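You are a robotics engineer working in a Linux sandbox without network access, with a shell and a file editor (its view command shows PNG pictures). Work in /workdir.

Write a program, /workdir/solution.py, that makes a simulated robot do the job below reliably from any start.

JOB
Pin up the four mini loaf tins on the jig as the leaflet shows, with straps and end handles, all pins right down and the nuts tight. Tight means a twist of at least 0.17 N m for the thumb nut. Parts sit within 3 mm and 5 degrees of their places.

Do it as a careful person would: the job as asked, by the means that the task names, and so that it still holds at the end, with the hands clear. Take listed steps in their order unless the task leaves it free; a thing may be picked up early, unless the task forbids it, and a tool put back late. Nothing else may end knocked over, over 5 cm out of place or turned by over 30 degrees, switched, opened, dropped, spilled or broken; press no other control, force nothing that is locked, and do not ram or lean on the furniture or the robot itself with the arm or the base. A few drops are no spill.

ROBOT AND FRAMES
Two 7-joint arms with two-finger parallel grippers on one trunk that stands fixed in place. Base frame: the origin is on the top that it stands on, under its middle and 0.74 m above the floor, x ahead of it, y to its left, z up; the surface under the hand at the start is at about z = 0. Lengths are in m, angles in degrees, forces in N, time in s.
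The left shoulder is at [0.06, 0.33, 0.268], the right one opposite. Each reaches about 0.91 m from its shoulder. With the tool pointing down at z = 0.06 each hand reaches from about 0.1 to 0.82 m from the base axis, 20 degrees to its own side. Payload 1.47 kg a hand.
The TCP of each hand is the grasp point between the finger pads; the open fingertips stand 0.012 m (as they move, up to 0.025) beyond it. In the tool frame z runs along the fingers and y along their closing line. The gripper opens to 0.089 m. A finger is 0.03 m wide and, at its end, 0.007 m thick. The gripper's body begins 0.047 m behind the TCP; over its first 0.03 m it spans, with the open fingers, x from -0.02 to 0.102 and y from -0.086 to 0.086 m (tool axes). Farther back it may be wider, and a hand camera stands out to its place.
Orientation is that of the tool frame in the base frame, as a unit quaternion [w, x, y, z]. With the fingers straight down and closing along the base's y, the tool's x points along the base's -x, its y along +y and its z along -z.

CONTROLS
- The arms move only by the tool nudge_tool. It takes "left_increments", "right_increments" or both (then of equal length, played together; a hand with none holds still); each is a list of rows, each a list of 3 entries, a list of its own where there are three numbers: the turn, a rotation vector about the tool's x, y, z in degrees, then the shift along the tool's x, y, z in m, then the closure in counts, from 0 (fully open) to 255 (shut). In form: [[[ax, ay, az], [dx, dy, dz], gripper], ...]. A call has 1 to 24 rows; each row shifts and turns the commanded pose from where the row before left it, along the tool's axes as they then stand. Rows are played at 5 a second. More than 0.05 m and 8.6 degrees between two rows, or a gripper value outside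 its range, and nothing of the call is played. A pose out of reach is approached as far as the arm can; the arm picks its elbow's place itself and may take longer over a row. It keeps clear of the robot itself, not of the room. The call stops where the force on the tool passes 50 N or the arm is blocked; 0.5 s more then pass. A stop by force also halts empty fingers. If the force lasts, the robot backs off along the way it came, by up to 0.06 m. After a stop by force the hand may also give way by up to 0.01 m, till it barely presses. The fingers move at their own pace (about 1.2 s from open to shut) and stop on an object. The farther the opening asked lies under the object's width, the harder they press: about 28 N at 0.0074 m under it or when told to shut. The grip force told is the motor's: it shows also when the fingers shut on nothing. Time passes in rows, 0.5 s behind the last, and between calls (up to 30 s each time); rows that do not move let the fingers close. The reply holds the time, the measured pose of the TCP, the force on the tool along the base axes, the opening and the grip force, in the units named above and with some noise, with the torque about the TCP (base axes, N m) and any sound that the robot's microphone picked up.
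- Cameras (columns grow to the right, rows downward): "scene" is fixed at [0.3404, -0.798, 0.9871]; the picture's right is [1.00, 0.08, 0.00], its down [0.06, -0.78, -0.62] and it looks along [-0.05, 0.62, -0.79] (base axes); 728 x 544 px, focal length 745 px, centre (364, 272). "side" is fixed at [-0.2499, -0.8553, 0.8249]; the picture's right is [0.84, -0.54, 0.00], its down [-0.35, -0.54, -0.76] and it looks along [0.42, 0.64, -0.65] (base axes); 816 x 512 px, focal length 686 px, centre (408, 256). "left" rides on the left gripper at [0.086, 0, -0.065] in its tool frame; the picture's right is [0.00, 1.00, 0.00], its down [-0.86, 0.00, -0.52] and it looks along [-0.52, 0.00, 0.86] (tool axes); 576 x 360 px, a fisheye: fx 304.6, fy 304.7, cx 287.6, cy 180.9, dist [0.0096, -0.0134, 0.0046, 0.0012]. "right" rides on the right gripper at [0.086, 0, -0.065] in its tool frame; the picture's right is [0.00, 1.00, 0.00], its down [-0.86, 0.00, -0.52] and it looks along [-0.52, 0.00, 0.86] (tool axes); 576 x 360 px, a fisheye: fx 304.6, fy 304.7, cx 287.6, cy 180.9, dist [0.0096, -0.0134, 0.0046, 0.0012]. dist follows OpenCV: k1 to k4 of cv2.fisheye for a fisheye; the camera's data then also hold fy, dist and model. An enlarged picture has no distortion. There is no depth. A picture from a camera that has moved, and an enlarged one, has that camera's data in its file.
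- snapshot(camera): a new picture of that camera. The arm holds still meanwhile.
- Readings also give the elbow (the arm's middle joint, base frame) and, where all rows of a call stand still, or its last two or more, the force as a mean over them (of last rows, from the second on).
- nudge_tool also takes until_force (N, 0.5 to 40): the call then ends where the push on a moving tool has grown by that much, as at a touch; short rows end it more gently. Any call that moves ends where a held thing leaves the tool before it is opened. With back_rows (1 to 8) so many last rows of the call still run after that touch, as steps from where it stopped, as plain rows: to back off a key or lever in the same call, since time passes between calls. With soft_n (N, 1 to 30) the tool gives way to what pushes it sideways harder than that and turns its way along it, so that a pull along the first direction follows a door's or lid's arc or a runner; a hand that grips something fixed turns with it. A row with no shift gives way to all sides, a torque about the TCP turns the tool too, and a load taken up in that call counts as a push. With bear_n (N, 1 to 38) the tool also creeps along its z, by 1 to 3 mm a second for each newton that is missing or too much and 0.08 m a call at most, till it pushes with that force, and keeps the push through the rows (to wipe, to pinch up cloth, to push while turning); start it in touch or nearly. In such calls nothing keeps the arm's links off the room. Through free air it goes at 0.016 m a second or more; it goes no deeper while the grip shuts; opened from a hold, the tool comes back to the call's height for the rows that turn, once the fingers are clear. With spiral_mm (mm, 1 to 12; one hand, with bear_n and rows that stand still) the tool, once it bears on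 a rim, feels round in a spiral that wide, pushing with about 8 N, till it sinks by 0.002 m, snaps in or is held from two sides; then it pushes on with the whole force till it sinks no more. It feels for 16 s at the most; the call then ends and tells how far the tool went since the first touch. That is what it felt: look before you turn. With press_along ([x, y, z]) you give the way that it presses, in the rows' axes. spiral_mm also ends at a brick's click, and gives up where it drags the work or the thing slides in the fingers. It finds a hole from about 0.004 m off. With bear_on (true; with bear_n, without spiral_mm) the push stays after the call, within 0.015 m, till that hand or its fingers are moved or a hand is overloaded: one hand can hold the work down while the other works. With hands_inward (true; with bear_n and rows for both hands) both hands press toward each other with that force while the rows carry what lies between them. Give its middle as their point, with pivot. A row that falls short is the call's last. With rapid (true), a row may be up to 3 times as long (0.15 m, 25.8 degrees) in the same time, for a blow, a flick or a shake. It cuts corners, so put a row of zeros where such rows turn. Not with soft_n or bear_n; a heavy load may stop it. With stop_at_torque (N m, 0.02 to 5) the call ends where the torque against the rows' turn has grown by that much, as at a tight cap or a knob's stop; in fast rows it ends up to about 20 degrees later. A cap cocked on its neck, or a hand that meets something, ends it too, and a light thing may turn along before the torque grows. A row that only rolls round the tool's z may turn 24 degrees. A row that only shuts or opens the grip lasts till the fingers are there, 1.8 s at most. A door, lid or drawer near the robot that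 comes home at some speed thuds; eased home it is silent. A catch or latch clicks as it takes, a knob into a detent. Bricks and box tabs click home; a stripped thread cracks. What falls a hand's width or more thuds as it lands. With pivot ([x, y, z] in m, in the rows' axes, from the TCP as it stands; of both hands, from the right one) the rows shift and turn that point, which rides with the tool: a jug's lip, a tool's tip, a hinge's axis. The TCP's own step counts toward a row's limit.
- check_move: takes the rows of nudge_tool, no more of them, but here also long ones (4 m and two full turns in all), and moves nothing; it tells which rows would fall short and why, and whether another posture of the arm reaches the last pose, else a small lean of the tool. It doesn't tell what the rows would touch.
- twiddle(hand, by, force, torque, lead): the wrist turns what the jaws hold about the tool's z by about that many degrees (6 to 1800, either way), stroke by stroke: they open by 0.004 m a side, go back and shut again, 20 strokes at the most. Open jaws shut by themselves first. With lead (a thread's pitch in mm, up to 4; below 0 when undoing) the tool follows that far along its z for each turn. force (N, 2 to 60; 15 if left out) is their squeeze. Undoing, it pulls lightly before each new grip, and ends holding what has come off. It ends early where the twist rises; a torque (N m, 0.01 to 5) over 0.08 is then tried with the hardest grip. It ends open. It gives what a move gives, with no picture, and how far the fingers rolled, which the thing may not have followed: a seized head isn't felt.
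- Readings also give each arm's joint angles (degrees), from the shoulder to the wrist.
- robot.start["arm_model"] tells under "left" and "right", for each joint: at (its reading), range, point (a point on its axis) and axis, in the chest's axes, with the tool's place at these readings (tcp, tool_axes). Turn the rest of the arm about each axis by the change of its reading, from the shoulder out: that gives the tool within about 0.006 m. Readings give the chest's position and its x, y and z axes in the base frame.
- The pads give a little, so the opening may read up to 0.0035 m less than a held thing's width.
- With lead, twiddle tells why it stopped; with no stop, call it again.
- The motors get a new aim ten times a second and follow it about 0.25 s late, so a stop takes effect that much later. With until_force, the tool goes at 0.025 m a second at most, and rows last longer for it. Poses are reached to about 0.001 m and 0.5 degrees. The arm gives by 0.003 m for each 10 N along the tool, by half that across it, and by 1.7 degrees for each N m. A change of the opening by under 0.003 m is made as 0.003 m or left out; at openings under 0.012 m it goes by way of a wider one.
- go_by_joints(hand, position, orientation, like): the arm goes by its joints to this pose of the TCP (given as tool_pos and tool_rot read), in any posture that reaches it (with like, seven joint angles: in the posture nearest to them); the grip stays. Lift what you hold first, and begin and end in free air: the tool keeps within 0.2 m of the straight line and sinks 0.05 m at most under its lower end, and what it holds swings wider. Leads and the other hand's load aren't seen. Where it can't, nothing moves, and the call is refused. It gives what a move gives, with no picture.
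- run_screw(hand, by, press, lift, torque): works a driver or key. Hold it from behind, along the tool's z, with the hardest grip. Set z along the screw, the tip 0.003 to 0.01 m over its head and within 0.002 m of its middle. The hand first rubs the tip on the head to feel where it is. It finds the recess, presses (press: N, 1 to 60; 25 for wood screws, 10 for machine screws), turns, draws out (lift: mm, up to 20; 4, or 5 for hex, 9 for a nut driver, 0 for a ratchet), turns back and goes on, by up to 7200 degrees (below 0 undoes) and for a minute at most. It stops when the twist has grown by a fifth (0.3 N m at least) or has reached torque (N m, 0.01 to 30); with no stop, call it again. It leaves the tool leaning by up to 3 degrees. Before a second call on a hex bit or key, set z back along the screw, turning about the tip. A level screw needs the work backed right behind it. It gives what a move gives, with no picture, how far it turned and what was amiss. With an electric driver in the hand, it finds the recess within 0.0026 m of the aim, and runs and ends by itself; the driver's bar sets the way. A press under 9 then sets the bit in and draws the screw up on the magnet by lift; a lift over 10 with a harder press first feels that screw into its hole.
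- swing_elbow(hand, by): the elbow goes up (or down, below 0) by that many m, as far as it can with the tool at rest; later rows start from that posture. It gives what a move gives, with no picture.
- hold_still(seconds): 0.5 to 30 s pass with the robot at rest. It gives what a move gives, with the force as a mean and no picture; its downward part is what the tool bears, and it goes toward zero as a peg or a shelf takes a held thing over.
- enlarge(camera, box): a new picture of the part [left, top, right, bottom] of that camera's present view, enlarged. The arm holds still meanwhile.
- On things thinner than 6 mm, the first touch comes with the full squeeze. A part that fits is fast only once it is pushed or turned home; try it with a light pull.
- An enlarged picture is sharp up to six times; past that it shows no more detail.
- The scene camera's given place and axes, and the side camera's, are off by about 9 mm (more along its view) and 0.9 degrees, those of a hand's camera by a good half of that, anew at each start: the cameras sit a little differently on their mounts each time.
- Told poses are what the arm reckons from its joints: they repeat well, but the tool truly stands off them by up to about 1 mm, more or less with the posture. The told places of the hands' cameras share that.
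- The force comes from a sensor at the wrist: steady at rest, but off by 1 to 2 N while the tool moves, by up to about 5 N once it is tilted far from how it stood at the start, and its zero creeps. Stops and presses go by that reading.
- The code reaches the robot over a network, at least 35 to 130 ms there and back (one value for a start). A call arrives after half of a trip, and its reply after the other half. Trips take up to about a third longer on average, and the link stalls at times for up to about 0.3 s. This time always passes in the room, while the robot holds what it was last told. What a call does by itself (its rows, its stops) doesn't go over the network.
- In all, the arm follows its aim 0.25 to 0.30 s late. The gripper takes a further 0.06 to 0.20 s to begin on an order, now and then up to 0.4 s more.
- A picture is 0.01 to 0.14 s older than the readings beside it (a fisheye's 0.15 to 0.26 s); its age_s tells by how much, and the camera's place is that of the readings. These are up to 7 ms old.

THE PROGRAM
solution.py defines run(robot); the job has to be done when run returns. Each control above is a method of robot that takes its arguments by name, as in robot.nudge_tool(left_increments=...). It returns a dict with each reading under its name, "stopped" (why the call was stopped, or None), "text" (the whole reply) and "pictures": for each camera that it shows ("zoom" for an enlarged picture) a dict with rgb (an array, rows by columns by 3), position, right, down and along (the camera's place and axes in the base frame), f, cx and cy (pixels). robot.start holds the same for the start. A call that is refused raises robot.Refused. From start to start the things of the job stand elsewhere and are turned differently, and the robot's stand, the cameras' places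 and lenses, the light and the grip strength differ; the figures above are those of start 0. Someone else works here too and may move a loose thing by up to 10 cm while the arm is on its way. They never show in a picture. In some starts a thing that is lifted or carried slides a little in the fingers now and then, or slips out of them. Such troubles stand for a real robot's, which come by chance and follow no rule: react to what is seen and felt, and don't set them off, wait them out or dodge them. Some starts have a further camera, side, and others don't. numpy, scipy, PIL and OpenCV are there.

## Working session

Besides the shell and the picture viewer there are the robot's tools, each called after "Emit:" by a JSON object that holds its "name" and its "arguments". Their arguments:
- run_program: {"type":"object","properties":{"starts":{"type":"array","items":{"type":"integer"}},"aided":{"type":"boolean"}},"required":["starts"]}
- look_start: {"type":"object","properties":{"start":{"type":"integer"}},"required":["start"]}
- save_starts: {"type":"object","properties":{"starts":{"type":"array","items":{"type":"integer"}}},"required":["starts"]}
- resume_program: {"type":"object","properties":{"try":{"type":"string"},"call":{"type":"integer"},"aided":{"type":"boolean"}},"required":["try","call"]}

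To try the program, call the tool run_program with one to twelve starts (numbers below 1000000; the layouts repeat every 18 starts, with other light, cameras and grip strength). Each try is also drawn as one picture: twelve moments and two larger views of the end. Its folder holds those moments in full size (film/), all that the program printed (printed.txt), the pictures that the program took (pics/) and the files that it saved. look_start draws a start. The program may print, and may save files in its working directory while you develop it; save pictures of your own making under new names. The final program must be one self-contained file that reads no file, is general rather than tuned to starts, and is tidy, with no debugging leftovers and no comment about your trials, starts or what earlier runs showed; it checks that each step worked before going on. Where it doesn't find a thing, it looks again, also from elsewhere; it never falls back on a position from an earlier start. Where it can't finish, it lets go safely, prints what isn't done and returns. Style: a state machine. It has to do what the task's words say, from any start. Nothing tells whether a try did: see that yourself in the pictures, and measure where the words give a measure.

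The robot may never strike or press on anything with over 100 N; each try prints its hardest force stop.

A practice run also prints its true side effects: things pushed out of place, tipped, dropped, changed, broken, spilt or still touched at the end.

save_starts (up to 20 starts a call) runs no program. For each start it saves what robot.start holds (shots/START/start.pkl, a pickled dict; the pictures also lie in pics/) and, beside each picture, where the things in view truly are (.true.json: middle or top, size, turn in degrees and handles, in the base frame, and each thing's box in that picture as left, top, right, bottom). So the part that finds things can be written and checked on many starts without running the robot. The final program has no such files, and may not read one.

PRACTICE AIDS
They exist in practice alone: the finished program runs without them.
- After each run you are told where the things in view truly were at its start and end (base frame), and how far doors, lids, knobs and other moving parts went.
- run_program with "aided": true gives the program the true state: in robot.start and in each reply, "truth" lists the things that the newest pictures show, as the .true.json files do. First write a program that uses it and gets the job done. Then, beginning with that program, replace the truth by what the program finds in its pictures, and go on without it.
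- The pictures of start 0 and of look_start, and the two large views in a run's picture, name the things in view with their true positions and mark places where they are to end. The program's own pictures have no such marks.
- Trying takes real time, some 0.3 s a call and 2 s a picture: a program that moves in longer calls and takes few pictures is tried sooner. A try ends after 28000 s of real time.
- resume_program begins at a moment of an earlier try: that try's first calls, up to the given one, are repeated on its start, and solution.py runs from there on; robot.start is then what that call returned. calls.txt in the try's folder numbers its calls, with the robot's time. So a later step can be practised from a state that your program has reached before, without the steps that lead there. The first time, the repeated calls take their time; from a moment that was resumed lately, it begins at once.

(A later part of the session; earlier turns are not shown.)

```bash
cd /workdir && cat src/40_jig.py src/45_parts.py src/50_seeing.py src/55_bench.py; cat w/lib.py
```

```text
# ---------------------------------------------------------------------------
# The jig.  Its frame lies on the bench under its middle: x across it, away
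# from the robot, y along it.
# ---------------------------------------------------------------------------

FORMER_TOP = 0.057
FORMERS = (-0.117, -0.039, 0.039, 0.117)
ROWS = (-0.032, 0.032)
STUDS = (-0.176, 0.176)
FORMER_HOLES = np.array([(x, y, FORMER_TOP) for y in FORMERS for x in ROWS])
FORMER_HOLE_RADIUS = 0.0028


def spot_jig(view):
    """The jig's rough pose from its row of bright wooden blocks: (pose, match)."""
    step = 0.004
    x, y = np.meshgrid(np.arange(-0.06, 0.061, step), np.arange(-0.2, 0.201, step))
    pattern = np.zeros(x.shape, np.float32)
    for middle, half in [(f, 0.019) for f in FORMERS] + [(s, 0.013) for s in STUDS]:
        pattern[(abs(y - middle) <= half) & (abs(x) <= 0.047)] = 1
    pattern = cv2.GaussianBlur(pattern, (0, 0), 1)
    best = None, -1
    for yaw in range(-90, 90, 2):
        colours, points, seen = view.plan(flat(*view.eye[:2], FORMER_TOP, yaw), 0.6, 0.6, step)
        glow = np.exp(colours[..., 0] / 2) * (colours[..., 1] + colours[..., 2])
        glow = np.where(seen, glow, np.median(glow[seen])).astype(np.float32)
        match = cv2.matchTemplate(glow, pattern, cv2.TM_CCOEFF_NORMED)
        match[cv2.matchTemplate(np.float32(seen), np.ones_like(pattern), cv2.TM_CCORR)
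              < 0.9 * pattern.size] = 0
        row, column = np.unravel_index(match.argmax(), match.shape)
        if match[row, column] > best[1]:
            middle = points[row + pattern.shape[0] // 2, column + pattern.shape[1] // 2]
            best = flat(*middle[:2], 0, yaw), match[row, column]
    return best


def sight_former_holes(view, jig, reach):
    """The formers' holes in a picture, as (place on the jig, pixel) pairs."""
    sightings = []
    for hole in FORMER_HOLES:
        point = apply(jig, hole)
        if view.shows(view.pixels(point), 8) and clear_of_fingers(view, point):
            place, score = locate(view, circle(0, 0, 0, FORMER_HOLE_RADIUS), pose(point), reach)
            if score > 0.7:
                sightings.append((hole, view.pixels(place[:3, 3])))
    return sightings


def clear_of_fingers(view, points, opening=OPEN):
    """Whether the lines of sight to points pass the fingers."""
    eye = apply(inverse(view.tool), view.eye)
    rays = apply(inverse(view.tool), points) - eye
    x, y, z = np.moveaxis(eye + np.linspace(0.3, 1, 30).reshape(-1, *[1] * rays.ndim) * rays, -1, 0)
    tip = fingertip_reach(opening)
    thickness = 0.009 + np.clip(tip - 0.02 - z, 0, 0.03)
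    return ~((abs(x) < 0.017) & (z < tip + 0.001)
             & (abs(y) > opening / 2 - 0.001) & (abs(y) < opening / 2 + thickness)).any(0)


def solve_mount(shots, jig):
    """The camera's true mount and the jig's pose from sightings of its holes:
    (mount, jig, typical misfit)."""
    spread = np.array([0.006] * 3 + [0.8] * 3 + [0.03, 0.03, 0.001, 5])

    def unpack(values):
        v = values * spread
        return pose(v[:3]) @ CAMERA_MOUNT @ pose(turn=v[3:6]), jig @ flat(*v[6:])

    def misfits(values):
        mount, place = unpack(values)
        result = []
        for view, sightings in shots:
            holes, pixels = (np.array(column) for column in zip(*sightings))
            points = apply(inverse(view.tool @ mount) @ place, holes)
            result.append(((project(view.lens, points) - pixels) * points[:, 2:] / view.lens["f"]).ravel())
        return np.concatenate(result)

    solution = least_squares(lambda v: np.r_[misfits(v) / 0.0002, v], np.zeros(10),
                             loss="soft_l1", f_scale=2.0)
    return (*unpack(solution.x), np.sqrt(np.mean(misfits(solution.x) ** 2)))


# ---------------------------------------------------------------------------
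# The parts.  A part's frame has z up from the face that it rests on and x along
# its length; a round part's x points towards the camera that sees it.
# ---------------------------------------------------------------------------


@dataclass(eq=False)
class Kind:
    name: str
    half: tuple             # half length and half width of its top face
    top: float              # height of that face
    period: int             # turn after which it looks the same; 0 if round
    tint: tuple             # the mix of colour channels that sets it off from wood
    outline: np.ndarray     # edges seen from above; those of weight 1 tell it apart
    rest: float             # its height where it is laid out
    supply: tuple           # where on the bench, from the jig, the search begins
    grips: list             # (effort, tool pose in the part's frame)
    opening: float          # of the fingers that go round it
    width: float            # of the fingers that hold it
    hover: float            # distance from which it is looked at before the grip
    depth: float            # how far it goes down into or over its seat
    held_outline: np.ndarray = None     # edges seen between the fingers, if others
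    socket: tuple = None    # height and radius of a hole that shows its seat


def holes(places, z, radius):
    return np.vstack([circle(x, 0, z, radius) for x in places])


def long_edge(half_x, y, z, count=12):
    return line((0.004 - half_x, y, z), (half_x - 0.004, y, z), count, 0.05)


def end_edges(half_x, low_y, high_y, z):
    return np.vstack([line((x, low_y + 0.004, z), (x, high_y - 0.004, z), 6, 0.05)
                      for x in (-half_x, half_x)])


def grips(tips, facings, tilts):
    """Grips with the fingertips at one of the given points, the first being the best."""
    return [(abs(tilt) / 30 + 30 * abs(x - tips[0][0]),
             fingers_down((x, y, z + 0.008 * abs(np.sin(np.radians(tilt)))), facing, tilt)
             @ pose((0, 0, -0.025)))
            for x, y, z in tips for facing in facings for tilt in tilts]


PIN_HEAD = np.vstack([circle(0, 0, 0.02, 0.0061, 14, 1, 100, 160),
                      circle(0, 0, 0.0003, 0.0064, 14, 1, -75, 150)])
NUT_TOP = np.vstack([circle(0, 0, 0.027, 0.0032), circle(0, 0, 0.0265, 0.0122, 12, 0.05, 100, 160)])
GREY = (0, -1, -1)

TIN = Kind(
    "tin", half=(0.051, 0.023), top=0.042, period=180, tint=GREY,
    outline=np.vstack([holes(ROWS, 0.042, 0.0024), end_edges(0.051, -0.023, 0.023, 0.041),
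                       long_edge(0.051, -0.023, 0.041), long_edge(0.051, 0.023, 0.041)]),
    rest=0.0, supply=(-0.03, 0.3),
    grips=grips([(x, 0, 0.021) for x in (0, 0.025, -0.025)], (0, 180), (0, 15, -15, 30, -30)),
    opening=0.068, width=0.05, hover=0.07, depth=0.04)
STRAP = Kind(
    "strap", half=(0.189, 0.01), top=0.0025, period=180, tint=GREY,
    outline=np.vstack([holes(FORMERS, 0.0025, 0.0024), holes(STUDS, 0.0025, 0.0033),
                       end_edges(0.189, -0.01, 0.01, 0.0025),
                       long_edge(0.189, -0.01, 0.0025, 48), long_edge(0.189, 0.01, 0.0025, 48)]),
    rest=0.0142, supply=(0.14, 0),
    grips=grips([(0, 0, -0.0027)], (0, 180), (0,)),
    opening=0.034, width=0.02, hover=0.06, depth=0.021)
PIN = Kind(
    "pin", half=(0.007, 0.007), top=0.02, period=0, tint=(0, 1, -0.3),
    outline=np.vstack([PIN_HEAD, *(line((0, y, 0.009), (0, y, 0.018), 6, 0.5) for y in (-0.0063, 0.0063))]),
    rest=0.025, supply=(-0.04, -0.29),
    grips=grips([(0, 0, 0.0055)], range(0, 360, 45), (0, -15, 15)),
    opening=0.028, width=0.0137, hover=0.04, depth=0.02,
    held_outline=np.vstack([PIN_HEAD, *(line((0, 0.00215 * side, -0.0153), (0, 0.0007 * side, -0.0197), 6, 0.5)
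                                        for side in (-1, 1))]),
    socket=(0.0, 0.0024))
HANDLE = Kind(                          # its lip stands on the +y side
    "end handle", half=(0.048, 0.016), top=0.0025, period=360, tint=GREY,
    outline=np.vstack([holes(ROWS, 0.0025, 0.0033), end_edges(0.048, -0.013, 0.019, 0.0025),
                       long_edge(0.048, -0.013, 0.0025), long_edge(0.041, 0.0178, 0.017)]),
    rest=0.0, supply=(0.15, -0.3),
    grips=grips([(0, 0.0178, 0.006)], (0, 180), (0, 15, -15)),
    opening=0.016, width=0.0023, hover=0.06, depth=0.018)
NUT = Kind(
    "thumb nut", half=(0.013, 0.013), top=0.027, period=0, tint=(0, -1, 1),
    outline=NUT_TOP, rest=0.004, supply=(-0.04, -0.33),
    grips=grips([(0, 0, 0.0188)], range(0, 360, 45), (0, -15, 15)),
    opening=0.038, width=0.0247, hover=0.04, depth=0.009,
    held_outline=np.vstack([NUT_TOP, circle(0, 0, 0, 0.0075, 16, 1, -65, 130)]),
    socket=(-0.006, 0.0033))

# The leaflet's steps: each part with its seat on the jig.
STEPS = ([(TIN, flat(0, y, 0.018)) for y in FORMERS]
         + [(STRAP, flat(x, 0, 0.06, 90)) for x in ROWS]
         + [(PIN, flat(x, y, 0.0625)) for y in FORMERS for x in ROWS]
         + [(HANDLE, flat(0, y, 0.0625, 0 if y > 0 else 180)) for y in STUDS]
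         + [(NUT, flat(x, y, 0.071)) for y in STUDS for x in ROWS])
NUT_TRAVEL = 0.0063     # from set on to tight
NUT_TORQUE = 0.25


# ---------------------------------------------------------------------------
# Seeing the parts
# ---------------------------------------------------------------------------


def facing_camera(kind, place, view):
    """A round part's pose turned towards the camera."""
    return place if kind.period else place @ flat(0, 0, 0, bearing(apply(inverse(place), view.eye)))


def in_sight(view, outline, place, opening):
    """The samples of an outline that the picture shows past the fingers."""
    points = apply(place, outline[:, :3])
    return outline[view.shows(view.pixels(points), 4) & clear_of_fingers(view, points, opening)]


def likeness(view, outline, place, opening):
    """Support for a part: its telling edges and its other edges must both show."""
    outline = in_sight(view, outline, place, opening)
    telling = outline[:, 6] == 1
    if telling.sum() < 14:
        return 0.0
    blur = 1.2 * np.clip(round(0.0003 / view.pixel_size(place[:3, 3])), 1, 3)
    scores = [support(view, group, place, blur) for group in (outline[telling], outline[~telling]) if len(group)]
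    return min(np.mean(scores), 1.25 * min(scores))


def glimpses(view, kind, rest):
    """Rough poses of the patches in a picture that have a part's colour and size."""
    step, margin = (0.003 if kind.period else 0.002), 0.008
    height = rest + kind.top * (1 if kind.period else 0.75)
    above = view.eye[2] - height
    middle = view.eye[:2] + 0.5 * above * view.camera[:2, 2] / max(-view.camera[2, 2], 0.5)
    reach = np.clip(1.3 * above, 0.2, 0.42)
    colours, points, seen = view.plan(flat(*middle, height), reach, reach, step)
    tint = colours @ np.float32(kind.tint)
    tint = np.clip(np.where(seen, tint - np.median(tint[seen]), 0), -0.1, 0.6).astype(np.float32)
    count = int((np.hypot(*kind.half) + margin) / step)
    x, y = np.meshgrid(*[np.arange(-count, count + 1) * step] * 2)
    yaws = np.arange(0, 180, np.degrees(0.008 / kind.half[0])) if kind.period else [0.0]
    matches = []
    for yaw in yaws:
        u, v, _ = np.moveaxis(apply(flat(0, 0, 0, -yaw), np.stack([x, y, 0 * x], -1)), -1, 0)
        outside = (np.maximum(abs(u) - kind.half[0], abs(v) - kind.half[1]) if kind.period
                   else np.hypot(u, v) - kind.half[0])
        face, rim = (np.float32(mask / mask.sum()) for mask in (outside <= 0, (outside > 0) & (outside <= margin)))
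        on_face, on_rim = cv2.filter2D(tint, -1, face), cv2.filter2D(tint, -1, rim)
        variance = cv2.filter2D(tint ** 2, -1, (face + rim) / 2) - (on_face + on_rim) ** 2 / 4
        matches.append((on_face - on_rim) / 2 / np.sqrt(np.maximum(variance, 0) + 0.05 ** 2))
    matches = np.array(matches)
    return [flat(*points[row, column, :2], rest, yaws[matches[:, row, column].argmax()])
            for row, column in peaks(matches.max(0), 0.4, 2 * int(kind.half[1] / step) + 1)[:24]]


def pin_down(view, kind, place, reach, opening):
    """A resting part's exact pose near an expected one: (pose, likeness)."""
    place = facing_camera(kind, place, view)
    outline = in_sight(view, kind.outline, place, opening)
    if len(outline) < 20:
        return place, 0.0
    size = view.pixel_size(place[:3, 3])
    step = max(1.3 * size, reach / 9)
    sweep = np.arange(-int(reach / step), int(reach / step) + 1) * step if kind.period else [0]
    tries = np.vstack([place @ shifts(reach, step) @ flat(0, 0, 0, np.degrees(arc / kind.half[0]))
                       for arc in sweep])
    best = tries[support(view, outline[::2], tries, 1.2 * np.clip(round(step / size), 1, 4)).argmax()]
    outline = in_sight(view, kind.outline, best, opening)
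    if len(outline) < 20:
        return place, 0.0
    found = fit(view, outline, best, (0.003, 0.003, 0, 0, 0, 3 if kind.period else 0), max(1.2 * step, 0.0007))
    return found, likeness(view, kind.outline, found, opening)


def overlap(kind, a, b):
    """Whether two sightings of a kind of part take up the same room."""
    return (abs((inverse(a) @ b)[:2, 3]) < 1.7 * np.array(kind.half)).all()


def spot(view, kind, rest, opening):
    """All parts of a kind that a picture shows resting at this height."""
    found = []
    for place in glimpses(view, kind, rest):
        starts = [place] if kind.period < 360 else [
            place @ flat(0, 0, 0, yaw) @ flat(0, -0.003) for yaw in (0, 180)]
        found += [pin_down(view, kind, start, 0.008, opening) for start in starts]
    parts = []
    for place, score in sorted(found, key=lambda entry: -entry[1]):
        if score > 0.66 and not any(overlap(kind, other, place) for other in parts):
            parts.append(place)
    return parts


def in_grip(view, kind, expected, opening):
    """A held part's pose, which may have slid between the pads: (pose, likeness)."""
    expected = facing_camera(kind, expected, view)
    edges = kind.outline if kind.held_outline is None else kind.held_outline

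    def fitted(start):
        outline = in_sight(view, edges, start, opening)
        if len(outline) < 20:
            return start, 0.0
        spread = (0.003, 0.0007, 0.002, 1, 2, 0.7 if kind.period else 0)
        found = fit(view, outline, start, spread, 0.0012, expected)
        return found, likeness(view, edges, found, opening)

    near = fitted(expected)
    if near[1] > 0.85 or len(in_sight(view, edges, expected, opening)) < 20:
        return near
    slides = np.array([expected @ pose((x, y, z), (0, pitch, 0))
                       for x in np.arange(-0.012, 0.0121, 0.001) for y in (-0.001, 0, 0.001)
                       for z in np.arange(-0.009, 0.0091, 0.003) for pitch in range(-12, 13, 4)])
    far = fitted(slides[support(view, in_sight(view, edges, expected, opening)[::2], slides, 2.4).argmax()])
    return far if far[1] > near[1] + 0.05 else near


def sight_socket(view, kind, seat):
    """The seat shifted onto the hole that a pin or a nut goes to, where that shows."""
    height, radius = kind.socket
    hole = facing_camera(kind, shifted(seat, z=height), view)
    found, score = locate(view, circle(0, 0, 0, radius, 24, 1, -110, 220), hole, 0.002)
    return shifted(seat, *(found - hole)[:2, 3]) if score > 0.6 and gap(found, hole) < 0.0025 else seat


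# ---------------------------------------------------------------------------
# Keeping clear of the room
# ---------------------------------------------------------------------------

SIDE_WALL = 0.55    # from the jig's middle, along it


def hand_balls(tool, opening):
    """Balls (x, y, z, radius) round the camera, the gripper's body and the wrist."""
    side = 0.025 + opening / 2
    balls = np.array([(0.086, 0, -0.065, 0.024), (0.05, 0, -0.1, 0.025), (-0.04, 0, -0.125, 0.036),
                      (0, side, -0.064, 0.018), (0, -side, -0.064, 0.018),
                      (0, 0, -0.11, 0.05), (0, 0, -0.2, 0.055), (0, 0, -0.3, 0.07)])
    return np.c_[apply(tool, balls[:, :3]), balls[:, 3]]


def finger_balls(tool, opening):
    points = [(x, side * (opening / 2 + 0.0035), fingertip_reach(opening) - back)
              for x in (-0.009, 0, 0.009) for side in (-1, 1) for back in (0.004, 0.016)]
    return np.c_[apply(tool, points), np.full(len(points), 0.004)]


class Bench:
    """What is known of the work place: the jig's pose and the loose parts."""

    def __init__(self):
        self.jig = None
        self.loose = {kind: [] for kind, _ in STEPS}

    def clearance(self, balls):
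        """Least distance between balls and the jig, the bench, the leaflet
        behind the straps, the bowls beside it and the two walls."""
        x, y, z = apply(inverse(self.jig), balls[:, :3]).T
        distances = [np.max([abs(x) - 0.055, abs(y) - 0.195, z - 0.08], 0),
                     z,
                     np.max([0.865 * (0.195 + 0.58 * z - x), abs(y) - 0.215, z - 0.265], 0),
                     np.max([0.26 - x, z - 0.06], 0),
                     0.385 - x,
                     SIDE_WALL - y]
        return (np.min(distances, 0) - balls[:, 3]).min()

    def elbow_room(self, balls, part):
        """Least distance between balls and the loose parts but one."""
        least = 1.0
        for kind, places in self.loose.items():
            for place in places:
                if place is not part:
                    x, y, z = apply(inverse(place), balls[:, :3]).T
                    beside = (np.maximum(abs(x) - kind.half[0], abs(y) - kind.half[1]) if kind.period
                              else np.hypot(x, y) - kind.half[0]) - 0.06 * kind.top
                    least = min(least, (np.maximum(beside, z - kind.top) - balls[:, 3]).min())
        return least

    def note(self, kind, places):
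        """Takes in new sightings of loose parts, in place of older ones."""
        for place in places:
            x, y, _ = apply(inverse(self.jig), place[:3, 3])
            if (abs(x) < 0.06 and abs(y) < 0.2) or (x > 0.2 and abs(y) < 0.21) or x > 0.3:
                continue
            self.forget(kind, place)
            self.loose[kind].append(place if kind.period else flat(*place[:3, 3], yaw_of(self.jig)))

    def forget(self, kind, place):
        self.loose[kind] = [other for other in self.loose[kind] if not overlap(kind, other, place)]

    def route(self, hand, start, goal, opening):
        """Stops from one pose to another, as low as the things on the bench allow."""
        for height in (0.16, 0.21, 0.28):
            ends = [at_height(end, max(end[2, 3], height)) for end in (start, goal)]
            way = hand.path(ends[1:], 0.04, 15, ends[0])
            if self.clearance(np.vstack([hand_balls(tool, opening) for tool in way])) > 0.008:
                break
        return [*ends, goal]

    def passable(self, hand, stops, opening):
        """Whether hand and arm get through the stops without touching the room."""
        tools = hand.path(stops, 0.06, 15)
        postures = hand.arm.follow(hand.read("joint angles"), tools)
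        for track, margin in (([hand_balls(tool, opening) for tool in tools], 0.003),
                              ([hand.arm.balls(angles) for angles in postures], 0.012)):
            room = [self.clearance(balls) for balls in track]
            if min(room) < min(margin, room[0] - 0.002):
                return False
        # A tightly folded arm swings its elbow out, which needs room.
        folded = np.maximum(-62 - postures[:, 1], postures[:, 3] - 178)
        cramped = apply(inverse(self.jig), (*hand.shoulder, 0))[1] > SIDE_WALL - 0.42
        if cramped and folded.max() > max(folded[0], 0):
            return False
        return hand.reaches(stops)


def strain(hand, tool):
    """A cost that grows as a pose nears the limits of the arm."""
    radius = hand.radius(tool @ pose(WRIST))
    return 25 * max(0.25 - radius, 0) + 25 * max(radius - 0.66, 0) + (hand.twist(tool) / 180) ** 4


def viewpoints(hand, target, distance):
    """Tool poses whose camera looks at a target, as (cost, pose), the handiest first."""
    found = []
    for turn in range(-135, 136, 45):
        for tilt in (0, 15):
            axes = fingers_down((0, 0, 0), hand.heading(flat(*target)) + turn, tilt)
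            tool = pose(target - apply(axes @ CAMERA_MOUNT, (0, -0.1 * distance, distance))) @ axes
            cramped = 10 * max(0.33 - hand.radius(tool @ pose(WRIST)), 0)
            found.append((strain(hand, tool) + cramped + abs(turn) / 400 - tilt / 100, tool))
    return sorted(found, key=lambda entry: entry[0])
import glob,pickle,sys
for f in sorted(glob.glob('/workdir/src/*.py')): exec(compile(open(f).read(),f,'exec'),globals())
sys.path.insert(0,'/workdir/w')
from rd import load,save
np.set_printoptions(precision=4,suppress=True,linewidth=200)
def toolview(pic,reading,side,mount):
    axes=np.eye(4); axes[:3,:3]=np.stack([pic['right'],pic['down'],pic['along']],-1)
    return View(pic,pose(reading[side+'_tool_pos'],turn_of(axes@inverse(CAMERA_MOUNT))),mount)
def frames(log):
    reading=log[0][2]
    for i,(n,k,d,_) in enumerate(log):
        if 'left_tool_pos' in d: reading=d
        if n in('snapshot','enlarge') and k['camera'] in('left','right'):
            yield i,n,k['camera'],list(d['pictures'].values())[0],reading,d.get('truth')
def draw(view,items,scale=1):
    im=cv2.resize(view.lens['rgb'],None,fx=scale,fy=scale,interpolation=cv2.INTER_CUBIC)
    for outline,place,text,col in items:
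        px=(view.pixels(apply(place,outline[:,:3]))+0.5)*scale-0.5
        for p in px:
            if np.all(np.abs(p)<5000): cv2.circle(im,tuple(int(round(v*16)) for v in p),14,col,-1,cv2.LINE_AA,4)
        c=px.mean(0)
        if text and np.all(np.abs(c)<5000): cv2.putText(im,text,tuple(int(v) for v in c),0,0.45,col,1,cv2.LINE_AA)
    return im
def sheet(name,ims,cols):
    h=max(i.shape[0] for i in ims); w=max(i.shape[1] for i in ims)
    W=np.zeros((h*(-(-len(ims)//cols)),w*cols,3),np.uint8)
    for k,i in enumerate(ims): W[k//cols*h:k//cols*h+i.shape[0],k%cols*w:k%cols*w+i.shape[1]]=i
    save(name,W)
```

```bash
cd /workdir && cut -c1-200 runs/013_start0/out.txt | head -150
```

```text
   0.0 #0 find_jig 
  10.6 #4 calibrate 
      #22 calibrate_hand ('left', array([ 0.2994, -0.0501,  0.0007]), np.float64(-0.1))
      #41 calibrate_hand ('right', array([ 0.2996, -0.0499,  0.0002]), np.float64(0.03))
  63.3 #41 next_step ======== tin [ 0.    -0.117]
  63.3 #41 search 
      #45 spot [[0.316, 0.204], [0.237, 0.362], [0.407, 0.342]]
  68.0 #45 approach 
      #49 look_for 0.94 d [ 0.6 -1. ] 0.0 err [-0.6 -0.3 -0. ] tilt 0
  73.9 #50 grasp right part [ 0.3164  0.2027 -0.    ] yaw -190 facing 180 lean 0 cost 0.15
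  80.3 #53 carry w 0.0496 f 27.4
      #55 in_grip 0.91 d [-0.9  0.1  0.5] [-0.1  0.4  0. ] err [ 0.7 -0.4  0.2] tilt 0
      #58 nudge_tool {'until_force': 4} [0.2987, -0.1667, 0.0642] F [-0.2, 0.0, 0.6] w 0.0496 stopped in row 19 (right hand): the force on the tool changed by as much as was asked; the commanded pose 
  92.3 #59 check [0.2989, -0.1667, 0.0642]
      #61 look_for 0.97 d [-0.8  0.4] 0.1 err [-0.2 -0.5  0.2] tilt 0
  94.1 #61 next_step ======== tin [ 0.    -0.039]
  94.1 #61 approach 
      #65 look_for 0.93 d [-0.1 -1.2] -0.1 err [-0.4 -0.8 -0. ] tilt 0
 100.9 #66 grasp right part [ 0.2366  0.3612 -0.    ] yaw 78 facing 0 lean 15 cost 0.63
 108.3 #69 carry w 0.0500 f 27.8
      #71 in_grip 0.97 d [ 0.4 -0.2 -0.2] [ 0.3 -0.3 -0.1] err [-0.4 -0.1 -0.1] tilt 0
      #74 nudge_tool {'until_force': 4} [0.2939, -0.0883, 0.066] F [-0.2, -0.8, 0.9] w 0.05 stopped in row 19 (right hand): the force on the tool changed by as much as was asked; the commanded pose no
 121.2 #75 check [0.2939, -0.0883, 0.066]
      #77 look_for 0.95 d [0.7 0.2] -0.1 err [-0.7 -0.7  0.2] tilt 0
 123.0 #77 next_step ======== tin [0.    0.039]
 123.0 #77 approach 
      #82 look_for 0.96 d [ 0.3 -0.4] 0.5 err [-0.1 -0.4  0. ] tilt 0
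 134.0 #83 grasp left part [0.4069 0.3416 0.    ] yaw -246 facing 0 lean 0 cost 0.29
 140.4 #86 carry w 0.0496 f 26.8
      #88 in_grip 0.94 d [ 0.7 -0.1  0.7] [ 0.2 -0.2  0.1] err [ 0.4 -0.5  0.5] tilt 0
      #91 nudge_tool {'until_force': 4} [0.2978, -0.0115, 0.0645] F [0.5, -0.2, 0.4] w 0.0496 stopped in row 19 (left hand): the force on the tool changed by as much as was asked; the commanded pose n
 152.9 #92 check [0.2978, -0.0115, 0.0644]
      #94 look_for 0.94 d [-0.9 -0.8] -0.1 err [-0.4  0.1  0.7] tilt 0
 154.8 #94 next_step ======== tin [0.    0.117]
 154.8 #94 search 
      #98 spot []
 159.4 #98 search 
      #105 spot [[0.054, 0.14]]
 173.1 #105 approach 
      #113 look_for 0.95 d [ 0.7 -1.8] -1.5 err [-0.6 -1.2 -0. ] tilt 0
 180.3 #114 grasp right part [ 0.0544  0.1378 -0.    ] yaw 17 facing 0 lean 15 cost 0.57
 186.8 #117 carry w 0.0500 f 28.2
      #119 in_grip 0.96 d [0.6 0.1 0. ] [-0.1 -0.3  0. ] err [ 0.1 -0.6  0.2] tilt 0
 198.0 #123 check [0.2936, 0.0671, 0.0663]
      #125 look_for 0.95 d [ 0.3 -0.1] 0.0 err [-0.1  0.   0.2] tilt 0
 199.8 #125 next_step ======== strap [-0.032  0.   ]
 199.8 #125 search 
      #129 spot [[0.465, -0.049], [0.418, -0.049]]
 204.2 #129 approach 
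      #133 look_for 0.93 d [ 0.  -0.6] -0.1 err [-0.5 -0.   0.4] tilt 0
 210.6 #134 grasp right part [ 0.4655 -0.05    0.0142] yaw 90 facing 0 lean 0 cost 0.06
 216.1 #137 carry w 0.0201 f 27.6
      #139 in_grip 0.85 d [-0.3 -0.4 -0.2] [ 0.  -0.2 -0.1] err [-0.5 -0.1  0.5] tilt 0
      #142 nudge_tool {'until_force': 4} [0.2685, -0.0491, 0.1023] F [-0.5, -0.5, 0.9] w 0.0201 stopped in row 4 (right hand): the force on the tool changed by as much as was asked; the commanded pose
      #143 nudge_tool {'bear_n': 8, 'spiral_mm': 3.5} [0.2674, -0.0502, 0.0826] F [-0.5, 0.2, 0.8] w 0.0201 stopped in row 2 (right hand): it sank and bears again, or is held from two sides; the comma
 227.6 #144 check [0.2673, -0.0502, 0.0825]
      #146 look_for 0.69 d [-0.3 -0.6] 0.1 err [-0.7 -0.5  0.4] tilt 0
 229.3 #146 next_step ======== strap [0.032 0.   ]
 229.3 #146 approach 
      #150 look_for 0.92 d [-0.2 -0.5] -0.0 err [-0.2  0.4  0.4] tilt 0
 233.2 #151 grasp right part [ 0.4178 -0.0496  0.0142] yaw -270 facing 0 lean 0 cost 0.89
 238.7 #154 carry w 0.0201 f 28.0
      #156 in_grip 0.87 d [-0.4 -0.6 -0.1] [ 0.  -0.2  0. ] err [-0.7 -0.3  0.2] tilt 0
      #159 nudge_tool {'until_force': 4} [0.332, -0.0493, 0.0847] F [-0.3, 0.1, 1.0] w 0.0201 stopped in row 11 (right hand): the force on the tool changed by as much as was asked; the commanded pose 
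 247.3 #160 check [0.332, -0.0492, 0.0846]
      #162 look_for 0.70 d [0.2 0.3] 0.1 err [-0.2  0.5  0.4] tilt 0
 248.9 #162 next_step ======== pin [-0.032 -0.117]
 248.9 #162 search 
      #166 spot [[0.281, -0.35], [0.324, -0.305], [0.238, -0.35], [0.281, -0.305], [0.323, -0.35], [0.238, -0.305], [0.195, -0.305], [0.195, -0.35]]
 259.4 #166 approach 
      #171 look_for 0.95 d [-0.6 -0.4] -0.0 err [-0.9 -0.3 -0. ] tilt 0
 264.4 #172 grasp left part [ 0.2371 -0.3053  0.025 ] yaw -0 facing 270 lean 0 cost 0.02
 268.9 #175 carry w 0.0136 f 27.6
      #177 in_grip 0.88 d [-1.   1.  -0.9] [ -0.1  -2.1 -89. ] err [-1.1  1.1 -1.3] tilt 1
      #177 sight_socket [-0.1 -0.5]
      #180 nudge_tool {'until_force': 4} [0.268, -0.1703, 0.0951] F [0.1, 0.8, 0.3] w 0.0136 stopped in row 11 (left hand): the force on the tool changed by as much as was asked; the commanded pose no
 278.1 #181 check [0.268, -0.1711, 0.0951]
      #183 look_for 0.97 d [-0.4 -0.7] -0.0 err [-1.3 -1.2  0.2] tilt 0
      #186 nudge_tool {'until_force': 6} [0.2674, -0.1684, 0.1068] F [0.2, 0.3, 1.1] w 0.0044 stopped in row 6 (left hand): the force on the tool changed by as much as was asked; the commanded pose no
      #187 touch_top -1.1
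 285.4 #187 next_step ======== pin [ 0.032 -0.117]
 285.4 #187 approach 
      #192 look_for 0.95 d [-0.6 -0.3] -0.0 err [-1.  -0.1 -0. ] tilt 0
 290.2 #193 grasp left part [ 0.194  -0.3051  0.025 ] yaw -0 facing 270 lean 0 cost 0.04
 294.7 #196 carry w 0.0136 f 27.5
      #198 in_grip 0.87 d [ 0.2  1.2 -1.3] [ -1.   -1.1 -88.1] err [-0.8  1.  -1.3] tilt 0
      #198 sight_socket [ 0.4 -0. ]
 304.0 #202 check [0.3315, -0.1688, 0.092]
      #204 look_for 0.97 d [-0.1 -1.2] -0.0 err [-0.6 -1.4  0.2] tilt 0
      #207 nudge_tool {'until_force': 6} [0.3317, -0.1676, 0.1065] F [0.0, -0.3, 1.0] w 0.0041 stopped in row 6 (left hand): the force on the tool changed by as much as was asked; the commanded pose n
      #208 touch_top -1.4
 311.3 #208 next_step ======== pin [-0.032 -0.039]
 311.3 #208 approach 
      #213 look_for 0.96 d [-0.3 -0.1] -0.0 err [-0.7 -0.1  0. ] tilt 0
 316.9 #214 grasp left part [ 0.2803 -0.3051  0.025 ] yaw -0 facing -45 lean 0 cost 0.33
 321.4 #217 carry w 0.0136 f 27.6
      #219 in_grip 0.86 d [-0.3  0.8 -1.5] [ -0.4  -1.5 -43.2] err [-1.1  0.9 -1.7] tilt 0
      #219 sight_socket [ 0.1 -1. ]
      #222 nudge_tool {'until_force': 4} [0.2692, -0.0905, 0.103] F [0.0, 0.3, -0.4] w 0.0136 stopped in row 8 (left hand): the force on the tool changed by as much as was asked; the commanded pose no
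      #223 nudge_tool {'bear_n': 12, 'spiral_mm': 3.5} [0.2672, -0.0903, 0.0923] F [0.8, 0.4, 0.4] w 0.0136 stopped in row 2 (left hand): it sank and bears again, or is held from two sides; the comman
 340.1 #224 check [0.2673, -0.0903, 0.0923]
      #226 look_for 0.95 d [0.1 0.3] -0.0 err [-0.4 -0.8  0.2] tilt 0
      #229 nudge_tool {'until_force': 6} [0.2674, -0.0905, 0.1068] F [0.3, -0.1, 0.6] w 0.0048 stopped in row 7 (left hand): the force on the tool changed by as much as was asked; the commanded pose n
      #230 touch_top -1.1
 347.6 #230 next_step ======== pin [ 0.032 -0.039]
 347.6 #230 approach 
      #236 look_for 0.89 d [0.4 0.2] -0.0 err [-0.3  0.   0. ] tilt 0
 357.9 #237 grasp right part [ 0.3237 -0.35    0.025 ] yaw -0 facing 0 lean 0 cost 0.00
 362.2 #240 carry w 0.0136 f 27.7
      #242 in_grip 0.89 d [-1.1  0.8 -1.1] [-0.3 -1.4 -4. ] err [-1.3 -0.3 -1.4] tilt 0
      #242 sight_socket [ 0.  -0.7]
      #245 nudge_tool {'until_force': 4} [0.3326, -0.0882, 0.0925] F [0.2, 0.5, 1.3] w 0.0136 stopped in row 11 (right hand): the force on the tool changed by as much as was asked; the commanded pose 
 372.1 #246 check [0.3326, -0.0882, 0.0924]
      #248 look_for 0.95 d [0.4 1.2] -0.0 err [ 0.   0.6 -0.3] tilt 0
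      #251 nudge_tool {'until_force': 6} [0.3318, -0.089, 0.1068] F [-0.1, 0.5, 0.8] w 0.0044 stopped in row 6 (right hand): the force on the tool changed by as much as was asked; the commanded pose n
      #252 touch_top -0.6
 379.3 #252 next_step ======== pin [-0.032  0.039]
 379.3 #252 approach 
      #257 look_for 0.93 d [ 0.2 -0. ] -0.0 err [-0.3 -0.   0. ] tilt 0
 384.4 #258 grasp right part [ 0.3237 -0.305   0.025 ] yaw -0 facing 0 lean 0 cost 0.02
 388.9 #261 carry w 0.0136 f 27.9
      #263 in_grip 0.88 d [-0.9  0.2 -0.8] [-0.2 -1.3 -4.1] err [-0.8 -0.7 -0.7] tilt 0
      #263 sight_socket [-0.3 -0.7]
      #266 nudge_tool {'until_force': 4} [0.2683, -0.0106, 0.0934] F [0.1, 0.7, 1.0] w 0.0136 stopped in row 11 (right hand): the force on the tool changed by as much as was asked; the commanded pose 
 399.0 #267 check [0.2683, -0.0106, 0.0933]
      #269 look_for 0.94 d [0.4 0.6] -0.0 err [-0.3 -0.  -0.3] tilt 0
      #272 nudge_tool {'until_force': 6} [0.2672, -0.0118, 0.107] F [-0.3, 0.4, 2.4] w 0.0044 stopped in row 6 (right hand): the force on the tool changed by as much as was asked; the commanded pose n
      #273 touch_top -0.4
 406.1 #273 next_step ======== pin [0.032 0.039]
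 406.1 #273 approach 
      #278 look_for 0.94 d [0.4 0.2] -0.0 err [0.1 0.2 0. ] tilt 0
 412.0 #279 grasp right part [ 0.2811 -0.3498  0.025 ] yaw -0 facing 0 lean -15 cost 0.52
 416.3 #282 carry w 0.0136 f 28.6
      #284 in_grip 0.86 d [-1.4 -0.1 -0.4] [-0.  -1.2 -3.5] err [-1.5 -0.8 -1. ] tilt 0
      #284 sight_socket [-0.2 -0.4]
      #287 nudge_tool {'until_force': 4} [0.3376, -0.0048, 0.0933] F [-0.3, 0.6, 1.3] w 0.0136 stopped in row 11 (right hand): the force on the tool changed by as much as was asked; the commanded pose
 426.9 #288 check [0.3376, -0.0048, 0.0932]
      #290 look_for 0.96 d [0.8 0.7] -0.0 err [ 0.2  0.5 -0.3] tilt 0
      #293 nudge_tool {'until_force': 6} [0.332, -0.0104, 0.1071] F [-0.2, 0.8, 1.1] w 0.0044 stopped in row 6 (right hand): the force on the tool changed by as much as was asked; the commanded pose n
      #294 touch_top -0.3
 434.5 #294 next_step ======== pin [-0.032  0.117]
 434.5 #294 approach 
      #298 look_for 0.94 d [-0.1 -0.2] -0.0 err [-0.2  0.1  0. ] tilt 0
 439.4 #299 grasp right part [ 0.2378 -0.3499  0.025 ] yaw -0 facing 0 lean -15 cost 0.56
 443.9 #302 carry w 0.0136 f 27.4
      #304 in_grip 0.89 d [-0.8 -0.4 -0.2] [-0.  -1.6 -3.5] err [-0.2 -0.5 -0.3] tilt 0
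      #304 sight_socket [-0.3 -0.9]
      #307 nudge_tool {'until_force': 4} [0.2667, 0.0749, 0.0939] F [-0.3, 0.3, 1.4] w 0.0136 stopped in row 11 (right hand): the force on the tool changed by as much as was asked; the commanded pose 
 455.4 #308 check [0.2667, 0.0749, 0.0938]
      #310 look_for 0.96 d [-0.4  0.9] -0.0 err [-1.2  0.2 -0.3] tilt 0
```

```bash
cd /workdir && grep -E "twiddle|touch_top|!!!!|END" runs/013_start0/out.txt | cut -c1-260 | tail -22; echo; for s in 3 4 5 17; do echo "== $s"; grep -E "!!!!|END" runs/013_start$s/out.txt | cut -c1-200; grep -c spiral runs/013_start$s/out.txt;  grep touch_top runs/013_start$s/out.txt | awk '{printf "%s ", $3}'; echo; done
```

```text
      #252 touch_top -0.6
      #273 touch_top -0.4
      #294 touch_top -0.3
      #314 touch_top -0.3
      #337 touch_top -0.5
      #403 twiddle {'hand': 'right', 'by': 1800, 'lead': 1.0, 'torque': 0.25, 'force': 15} [0.2679, -0.226, 0.1122] F [-0.1, 0.4, 0.9] w 0.0381 None ['fingers rolled:1120.0', 'strokes:7']
      #405 twiddle {'hand': 'right', 'by': 1800, 'lead': 1.0, 'torque': 0.25, 'force': 15} [0.2678, -0.226, 0.1095] F [-0.3, 0.7, 0.8] w 0.0381 None ['fingers rolled:900.0', 'strokes:6']
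      #407 twiddle {'hand': 'right', 'by': 1800, 'lead': 1.0, 'torque': 0.25, 'force': 15} [0.2677, -0.2262, 0.1104] F [-0.4, 0.5, 0.5] w 0.0384 the twist at the wrist rose to the torque asked for ['fingers rolled:139.0', 'strokes:4']
      #413 touch_top -0.2
      #430 twiddle {'hand': 'right', 'by': 1800, 'lead': 1.0, 'torque': 0.25, 'force': 15} [0.3314, -0.2261, 0.1121] F [0.3, 0.1, 1.0] w 0.0381 None ['fingers rolled:1120.0', 'strokes:7']
      #432 twiddle {'hand': 'right', 'by': 1800, 'lead': 1.0, 'torque': 0.25, 'force': 15} [0.3314, -0.2262, 0.1093] F [0.4, 0.4, 1.2] w 0.0381 None ['fingers rolled:900.0', 'strokes:6']
      #434 twiddle {'hand': 'right', 'by': 1800, 'lead': 1.0, 'torque': 0.25, 'force': 15} [0.3317, -0.2259, 0.1099] F [0.3, 0.3, 1.2] w 0.0384 the twist at the wrist rose to the torque asked for ['fingers rolled:153.0', 'strokes:3']
      #440 touch_top -0.1
      #459 twiddle {'hand': 'right', 'by': 1800, 'lead': 1.0, 'torque': 0.25, 'force': 15} [0.2677, 0.1253, 0.1121] F [0.1, 0.4, 1.4] w 0.0376 None ['fingers rolled:1090.0', 'strokes:7']
      #461 twiddle {'hand': 'right', 'by': 1800, 'lead': 1.0, 'torque': 0.25, 'force': 15} [0.2677, 0.1261, 0.1099] F [0.2, 0.7, 1.5] w 0.0376 None ['fingers rolled:890.0', 'strokes:6']
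      #463 twiddle {'hand': 'right', 'by': 1800, 'lead': 1.0, 'torque': 0.25, 'force': 15} [0.2677, 0.1258, 0.109] F [0.2, 0.4, 1.2] w 0.0367 the twist at the wrist rose to the torque asked for ['fingers rolled:182.0', 'strokes:4']
      #469 touch_top -0.3
      #486 twiddle {'hand': 'right', 'by': 1800, 'lead': 1.0, 'torque': 0.25, 'force': 15} [0.3318, 0.1253, 0.1126] F [-0.1, 0.5, 1.5] w 0.036 None ['fingers rolled:1040.0', 'strokes:7']
      #488 twiddle {'hand': 'right', 'by': 1800, 'lead': 1.0, 'torque': 0.25, 'force': 15} [0.3319, 0.1259, 0.11] F [0.1, 0.7, 1.3] w 0.036 None ['fingers rolled:900.0', 'strokes:6']
      #490 twiddle {'hand': 'right', 'by': 1800, 'lead': 1.0, 'torque': 0.25, 'force': 15} [0.3314, 0.1258, 0.1098] F [0.1, 0.5, 1.4] w 0.0364 the twist at the wrist rose to the torque asked for ['fingers rolled:252.0', 'strokes:4']
      #496 touch_top -0.4
END t 1344.4

== 3
END t 1297.7
6
-0.8 -1.0 -0.6 -0.5 -1.1 -0.9 -0.8 -0.7 -0.4 -0.1 -0.3 -0.6 
== 4
END t 1373.7
3
-0.2 -0.1 -0.0 -0.2 -0.1 -0.1 -0.0 0.1 0.1 0.3 0.4 0.1 
== 5
END t 1340.8
3
-0.5 -0.6 -0.6 -0.6 -0.7 -0.7 -0.6 -0.5 -0.1 -0.4 0.2 0.0 
== 17
  57.2 #37 recover !!!!!!!! the left arm did not get there (stopped in row 7 (left hand): the held thing left the tool; the commanded pose is now the measured one)
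 191.2 #123 recover !!!!!!!! the left arm did not get there (stopped in row 6 (left hand): the held thing left the tool; the commanded pose is now the measured one)
END t 1311.2
4
-0.6 -0.6 -0.6 -0.5 -0.3 -0.4 -0.5 -0.5 -0.1 -0.3 -0.2 -0.3 
```

```bash
cd /workdir && grep -n -m1 '!!!!' runs/013_start14/out.txt; n=$(grep -n -m1 '!!!!' runs/013_start14/out.txt | cut -d: -f1); sed -n "$((n-10)),$((n+30))p" runs/013_start14/out.txt | cut -c1-230
```

```text
11:  75.2 #50 recover !!!!!!!! the right arm did not get there (out of reach)
   0.0 #0 find_jig 
  14.7 #6 calibrate 
      #25 calibrate_hand ('left', array([0.3002, 0.05  , 0.0003]), np.float64(0.05))
      #44 calibrate_hand ('right', array([0.3003, 0.05  , 0.001 ]), np.float64(-0.14))
  67.8 #44 next_step ======== tin [ 0.    -0.117]
  67.8 #44 search 
      #48 spot [[0.225, 0.339], [0.377, 0.311], [0.32, 0.481], [0.188, 0.433]]
  72.4 #48 approach 
      #49 nudge_tool {} [0.3294, 0.3635, 0.2804] F [-0.1, 0.2, 0.1] w 0.0889 None ['right hand out of reach, approached as far as the arm can:row 1 (row 1: the arm is stretched; short by 0.019 m and 0.0 degrees)']
      #50 nudge_tool {} [0.332, 0.3626, 0.2807] F [-0.3, 0.0, 0.3] w 0.0889 None ['right hand out of reach, approached as far as the arm can:row 1 (row 1: the arm is stretched; short by 0.031 m and 4.0 degrees)']
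  75.2 #50 recover !!!!!!!! the right arm did not get there (out of reach)
  76.4 #51 approach 
      #52 nudge_tool {} [0.3328, 0.3612, 0.2834] F [0.5, -0.2, 0.6] w 0.068 None ['right hand out of reach, approached as far as the arm can:row 1 (row 1: the arm is stretched; short by 0.016 m and 0.0 degrees)']
      #53 nudge_tool {} [0.3352, 0.3601, 0.2849] F [-0.2, 0.2, 0.3] w 0.068 None ['right hand out of reach, approached as far as the arm can:row 1 (row 1: the arm is stretched; short by 0.031 m and 4.0 degrees)']
  78.2 #53 recover !!!!!!!! the right arm did not get there (out of reach)
  78.2 #53 approach 
      #54 nudge_tool {} [0.3352, 0.3591, 0.288] F [0.1, -0.2, 0.0] w 0.068 None ['right hand out of reach, approached as far as the arm can:row 1 (row 1: the arm is stretched; short by 0.012 m and 0.0 degrees)']
      #55 nudge_tool {} [0.3378, 0.3582, 0.2882] F [-0.2, -0.1, 0.2] w 0.068 None ['right hand out of reach, approached as far as the arm can:row 1 (row 1: the arm is stretched; short by 0.031 m and 4.0 degrees)']
  80.1 #55 recover !!!!!!!! the right arm did not get there (out of reach)
  80.1 #55 approach 
      #56 nudge_tool {} [0.3377, 0.3577, 0.2904] F [0.0, 0.1, 0.1] w 0.068 None ['right hand out of reach, approached as far as the arm can:row 1 (row 1: the arm is stretched; short by 0.009 m and 0.0 degrees)']
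      #57 nudge_tool {} [0.3388, 0.3569, 0.2903] F [-0.3, 0.3, -0.2] w 0.068 None ['right hand out of reach, approached as far as the arm can:row 1 (row 1: the arm is stretched; short by 0.033 m and 4.0 degrees)']
  81.9 #57 recover !!!!!!!! the right arm did not get there (out of reach)
  81.9 #57 approach 
      #58 nudge_tool {} [0.3387, 0.3566, 0.2935] F [-0.1, 0.2, 0.1] w 0.068 None ['right hand out of reach, approached as far as the arm can:row 1 (row 1: the arm is stretched; short by 0.008 m and 0.0 degrees)']
      #59 nudge_tool {} [0.341, 0.3553, 0.2927] F [0.2, 0.1, 0.4] w 0.068 None ['right hand out of reach, approached as far as the arm can:row 1 (row 1: the arm is stretched; short by 0.031 m and 4.0 degrees)']
  83.8 #59 recover !!!!!!!! the right arm did not get there (out of reach)
  83.8 #59 approach 
      #60 nudge_tool {} [0.3411, 0.3535, 0.2962] F [-0.1, 0.4, 0.1] w 0.068 None ['right hand out of reach, approached as far as the arm can:row 1 (row 1: the arm is stretched; short by 0.004 m and 0.0 degrees)']
      #61 nudge_tool {} [0.3419, 0.3538, 0.2965] F [0.1, 0.2, 0.3] w 0.068 None ['right hand out of reach, approached as far as the arm can:row 1 (row 1: the arm is stretched; short by 0.032 m and 4.0 degrees)']
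  85.7 #61 recover !!!!!!!! the right arm did not get there (out of reach)
  85.7 #61 approach 
      #67 look_for 0.92 d [ 0.7 -0.6] 1.1 err [0.7 0.1 0. ] tilt 0
  97.3 #68 grasp left part [0.3777 0.3101 0.    ] yaw -192 facing 180 lean 0 cost 0.28
      #71 nudge_tool {} [0.3778, 0.3108, 0.0973] F [-0.1, 0.3, 0.1] w 0.0251 stopped in row 6 (left hand): the held thing left the tool; the commanded pose is now the measured one 
 103.2 #71 recover !!!!!!!! the left arm did not get there (stopped in row 6 (left hand): the held thing left the tool; the commanded pose is now the measured one)
 106.1 #73 approach 
      #77 look_for 0.98 d [0.6 0. ] 0.3 err [0.3 0.4 0. ] tilt 0
 111.8 #78 grasp left part [0.3203 0.4814 0.    ] yaw -261 facing 0 lean 0 cost 0.29
 118.1 #81 carry w 0.0502 f 27.8
      #84 in_grip 0.95 d [1.4 0.1 1. ] [-0.2 -0.5  0.2] err [0.9 0.5 1. ] tilt 0
```

```bash
cd /workdir && grep -n '!!!!' runs/013_start14/out.txt | cut -c1-170 | tail -14; n=$(grep -n '#271 recover' runs/013_start14/out.txt | cut -d: -f1); sed -n "$((n-8)),$((n+14))p" runs/013_start14/out.txt | cut -c1-260
```

```text
15:  78.2 #53 recover !!!!!!!! the right arm did not get there (out of reach)
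19:  80.1 #55 recover !!!!!!!! the right arm did not get there (out of reach)
23:  81.9 #57 recover !!!!!!!! the right arm did not get there (out of reach)
27:  83.8 #59 recover !!!!!!!! the right arm did not get there (out of reach)
31:  85.7 #61 recover !!!!!!!! the right arm did not get there (out of reach)
36: 103.2 #71 recover !!!!!!!! the left arm did not get there (stopped in row 6 (left hand): the held thing left the tool; the commanded pose is now the measured one)
142: 377.5 #259 recover !!!!!!!! the left arm did not get there (out of reach)
147: 391.7 #270 recover !!!!!!!! the left arm did not get there (out of reach)
148: 392.7 #271 recover !!!!!!!! the left arm did not get there (out of reach)
155: 398.8 #278 recover !!!!!!!! the pin was not made out between the fingers
158: 401.6 #281 recover !!!!!!!! the pin was not made out between the fingers
161: 404.4 #284 recover !!!!!!!! the pin was not made out between the fingers
164: 407.3 #287 recover !!!!!!!! the pin was not made out between the fingers
167: 410.1 #290 give_up !!!!!!!! the pin was not made out between the fingers
      #257 nudge_tool {'bear_n': 12, 'spiral_mm': 3.5} [0.3328, 0.0104, 0.0911] F [-4.5, 6.1, 10.6] w 0.0133 None ['the left tool went since the first touch:[-0.0006, 0.001, -0.0024]']
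 376.1 #258 check [0.3327, 0.0102, 0.0911]
 377.5 #259 recover !!!!!!!! the left arm did not get there (out of reach)
 379.4 #261 approach 
      #265 look_for 0.95 d [-0.5  0.5] -0.0 err [ 0.1 -0.   0. ] tilt 0
 383.5 #266 grasp left part [ 0.1951 -0.205   0.025 ] yaw 0 facing 270 lean 0 cost 0.05
 387.9 #269 carry w 0.0137 f 28.3
 391.7 #270 recover !!!!!!!! the left arm did not get there (out of reach)
 392.7 #271 recover !!!!!!!! the left arm did not get there (out of reach)
 393.7 #272 carry w 0.0137 f 27.8
      #274 in_grip 0.54 d [  0.2 -11.4 -10.4] [  6.9   6.2 -88.8] err [ 8.5 -8.1 17.6] tilt 0
      #274 sight_socket [0. 0.]
      #276 in_grip 0.83 d [ 0.1 -7.5 -8.4] [  7.4   7.6 -88. ] err [ 5.5 -4.9 19.5] tilt 0
      #276 sight_socket [0. 0.]
      #278 in_grip 0.22 d [-0.5 -4.2 -3.3] [  5.5   5.2 -88.2] err [ 3.5 -2.5 25.1] tilt 0
 398.8 #278 recover !!!!!!!! the pin was not made out between the fingers
 400.0 #279 carry w 0.0137 f 27.6
      #281 in_grip 0.36 d [-0.  -3.8 -3.7] [  4.3   5.7 -88. ] err [ 2.9 -2.8 23.9] tilt 0
 401.6 #281 recover !!!!!!!! the pin was not made out between the fingers
 402.9 #282 carry w 0.0137 f 27.8
      #284 in_grip 0.21 d [-0.1 -4.1 -3.3] [  5.    5.4 -88. ] err [ 3.  -2.6 24.3] tilt 0
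 404.4 #284 recover !!!!!!!! the pin was not made out between the fingers
 405.7 #285 carry w 0.0137 f 28.0
```

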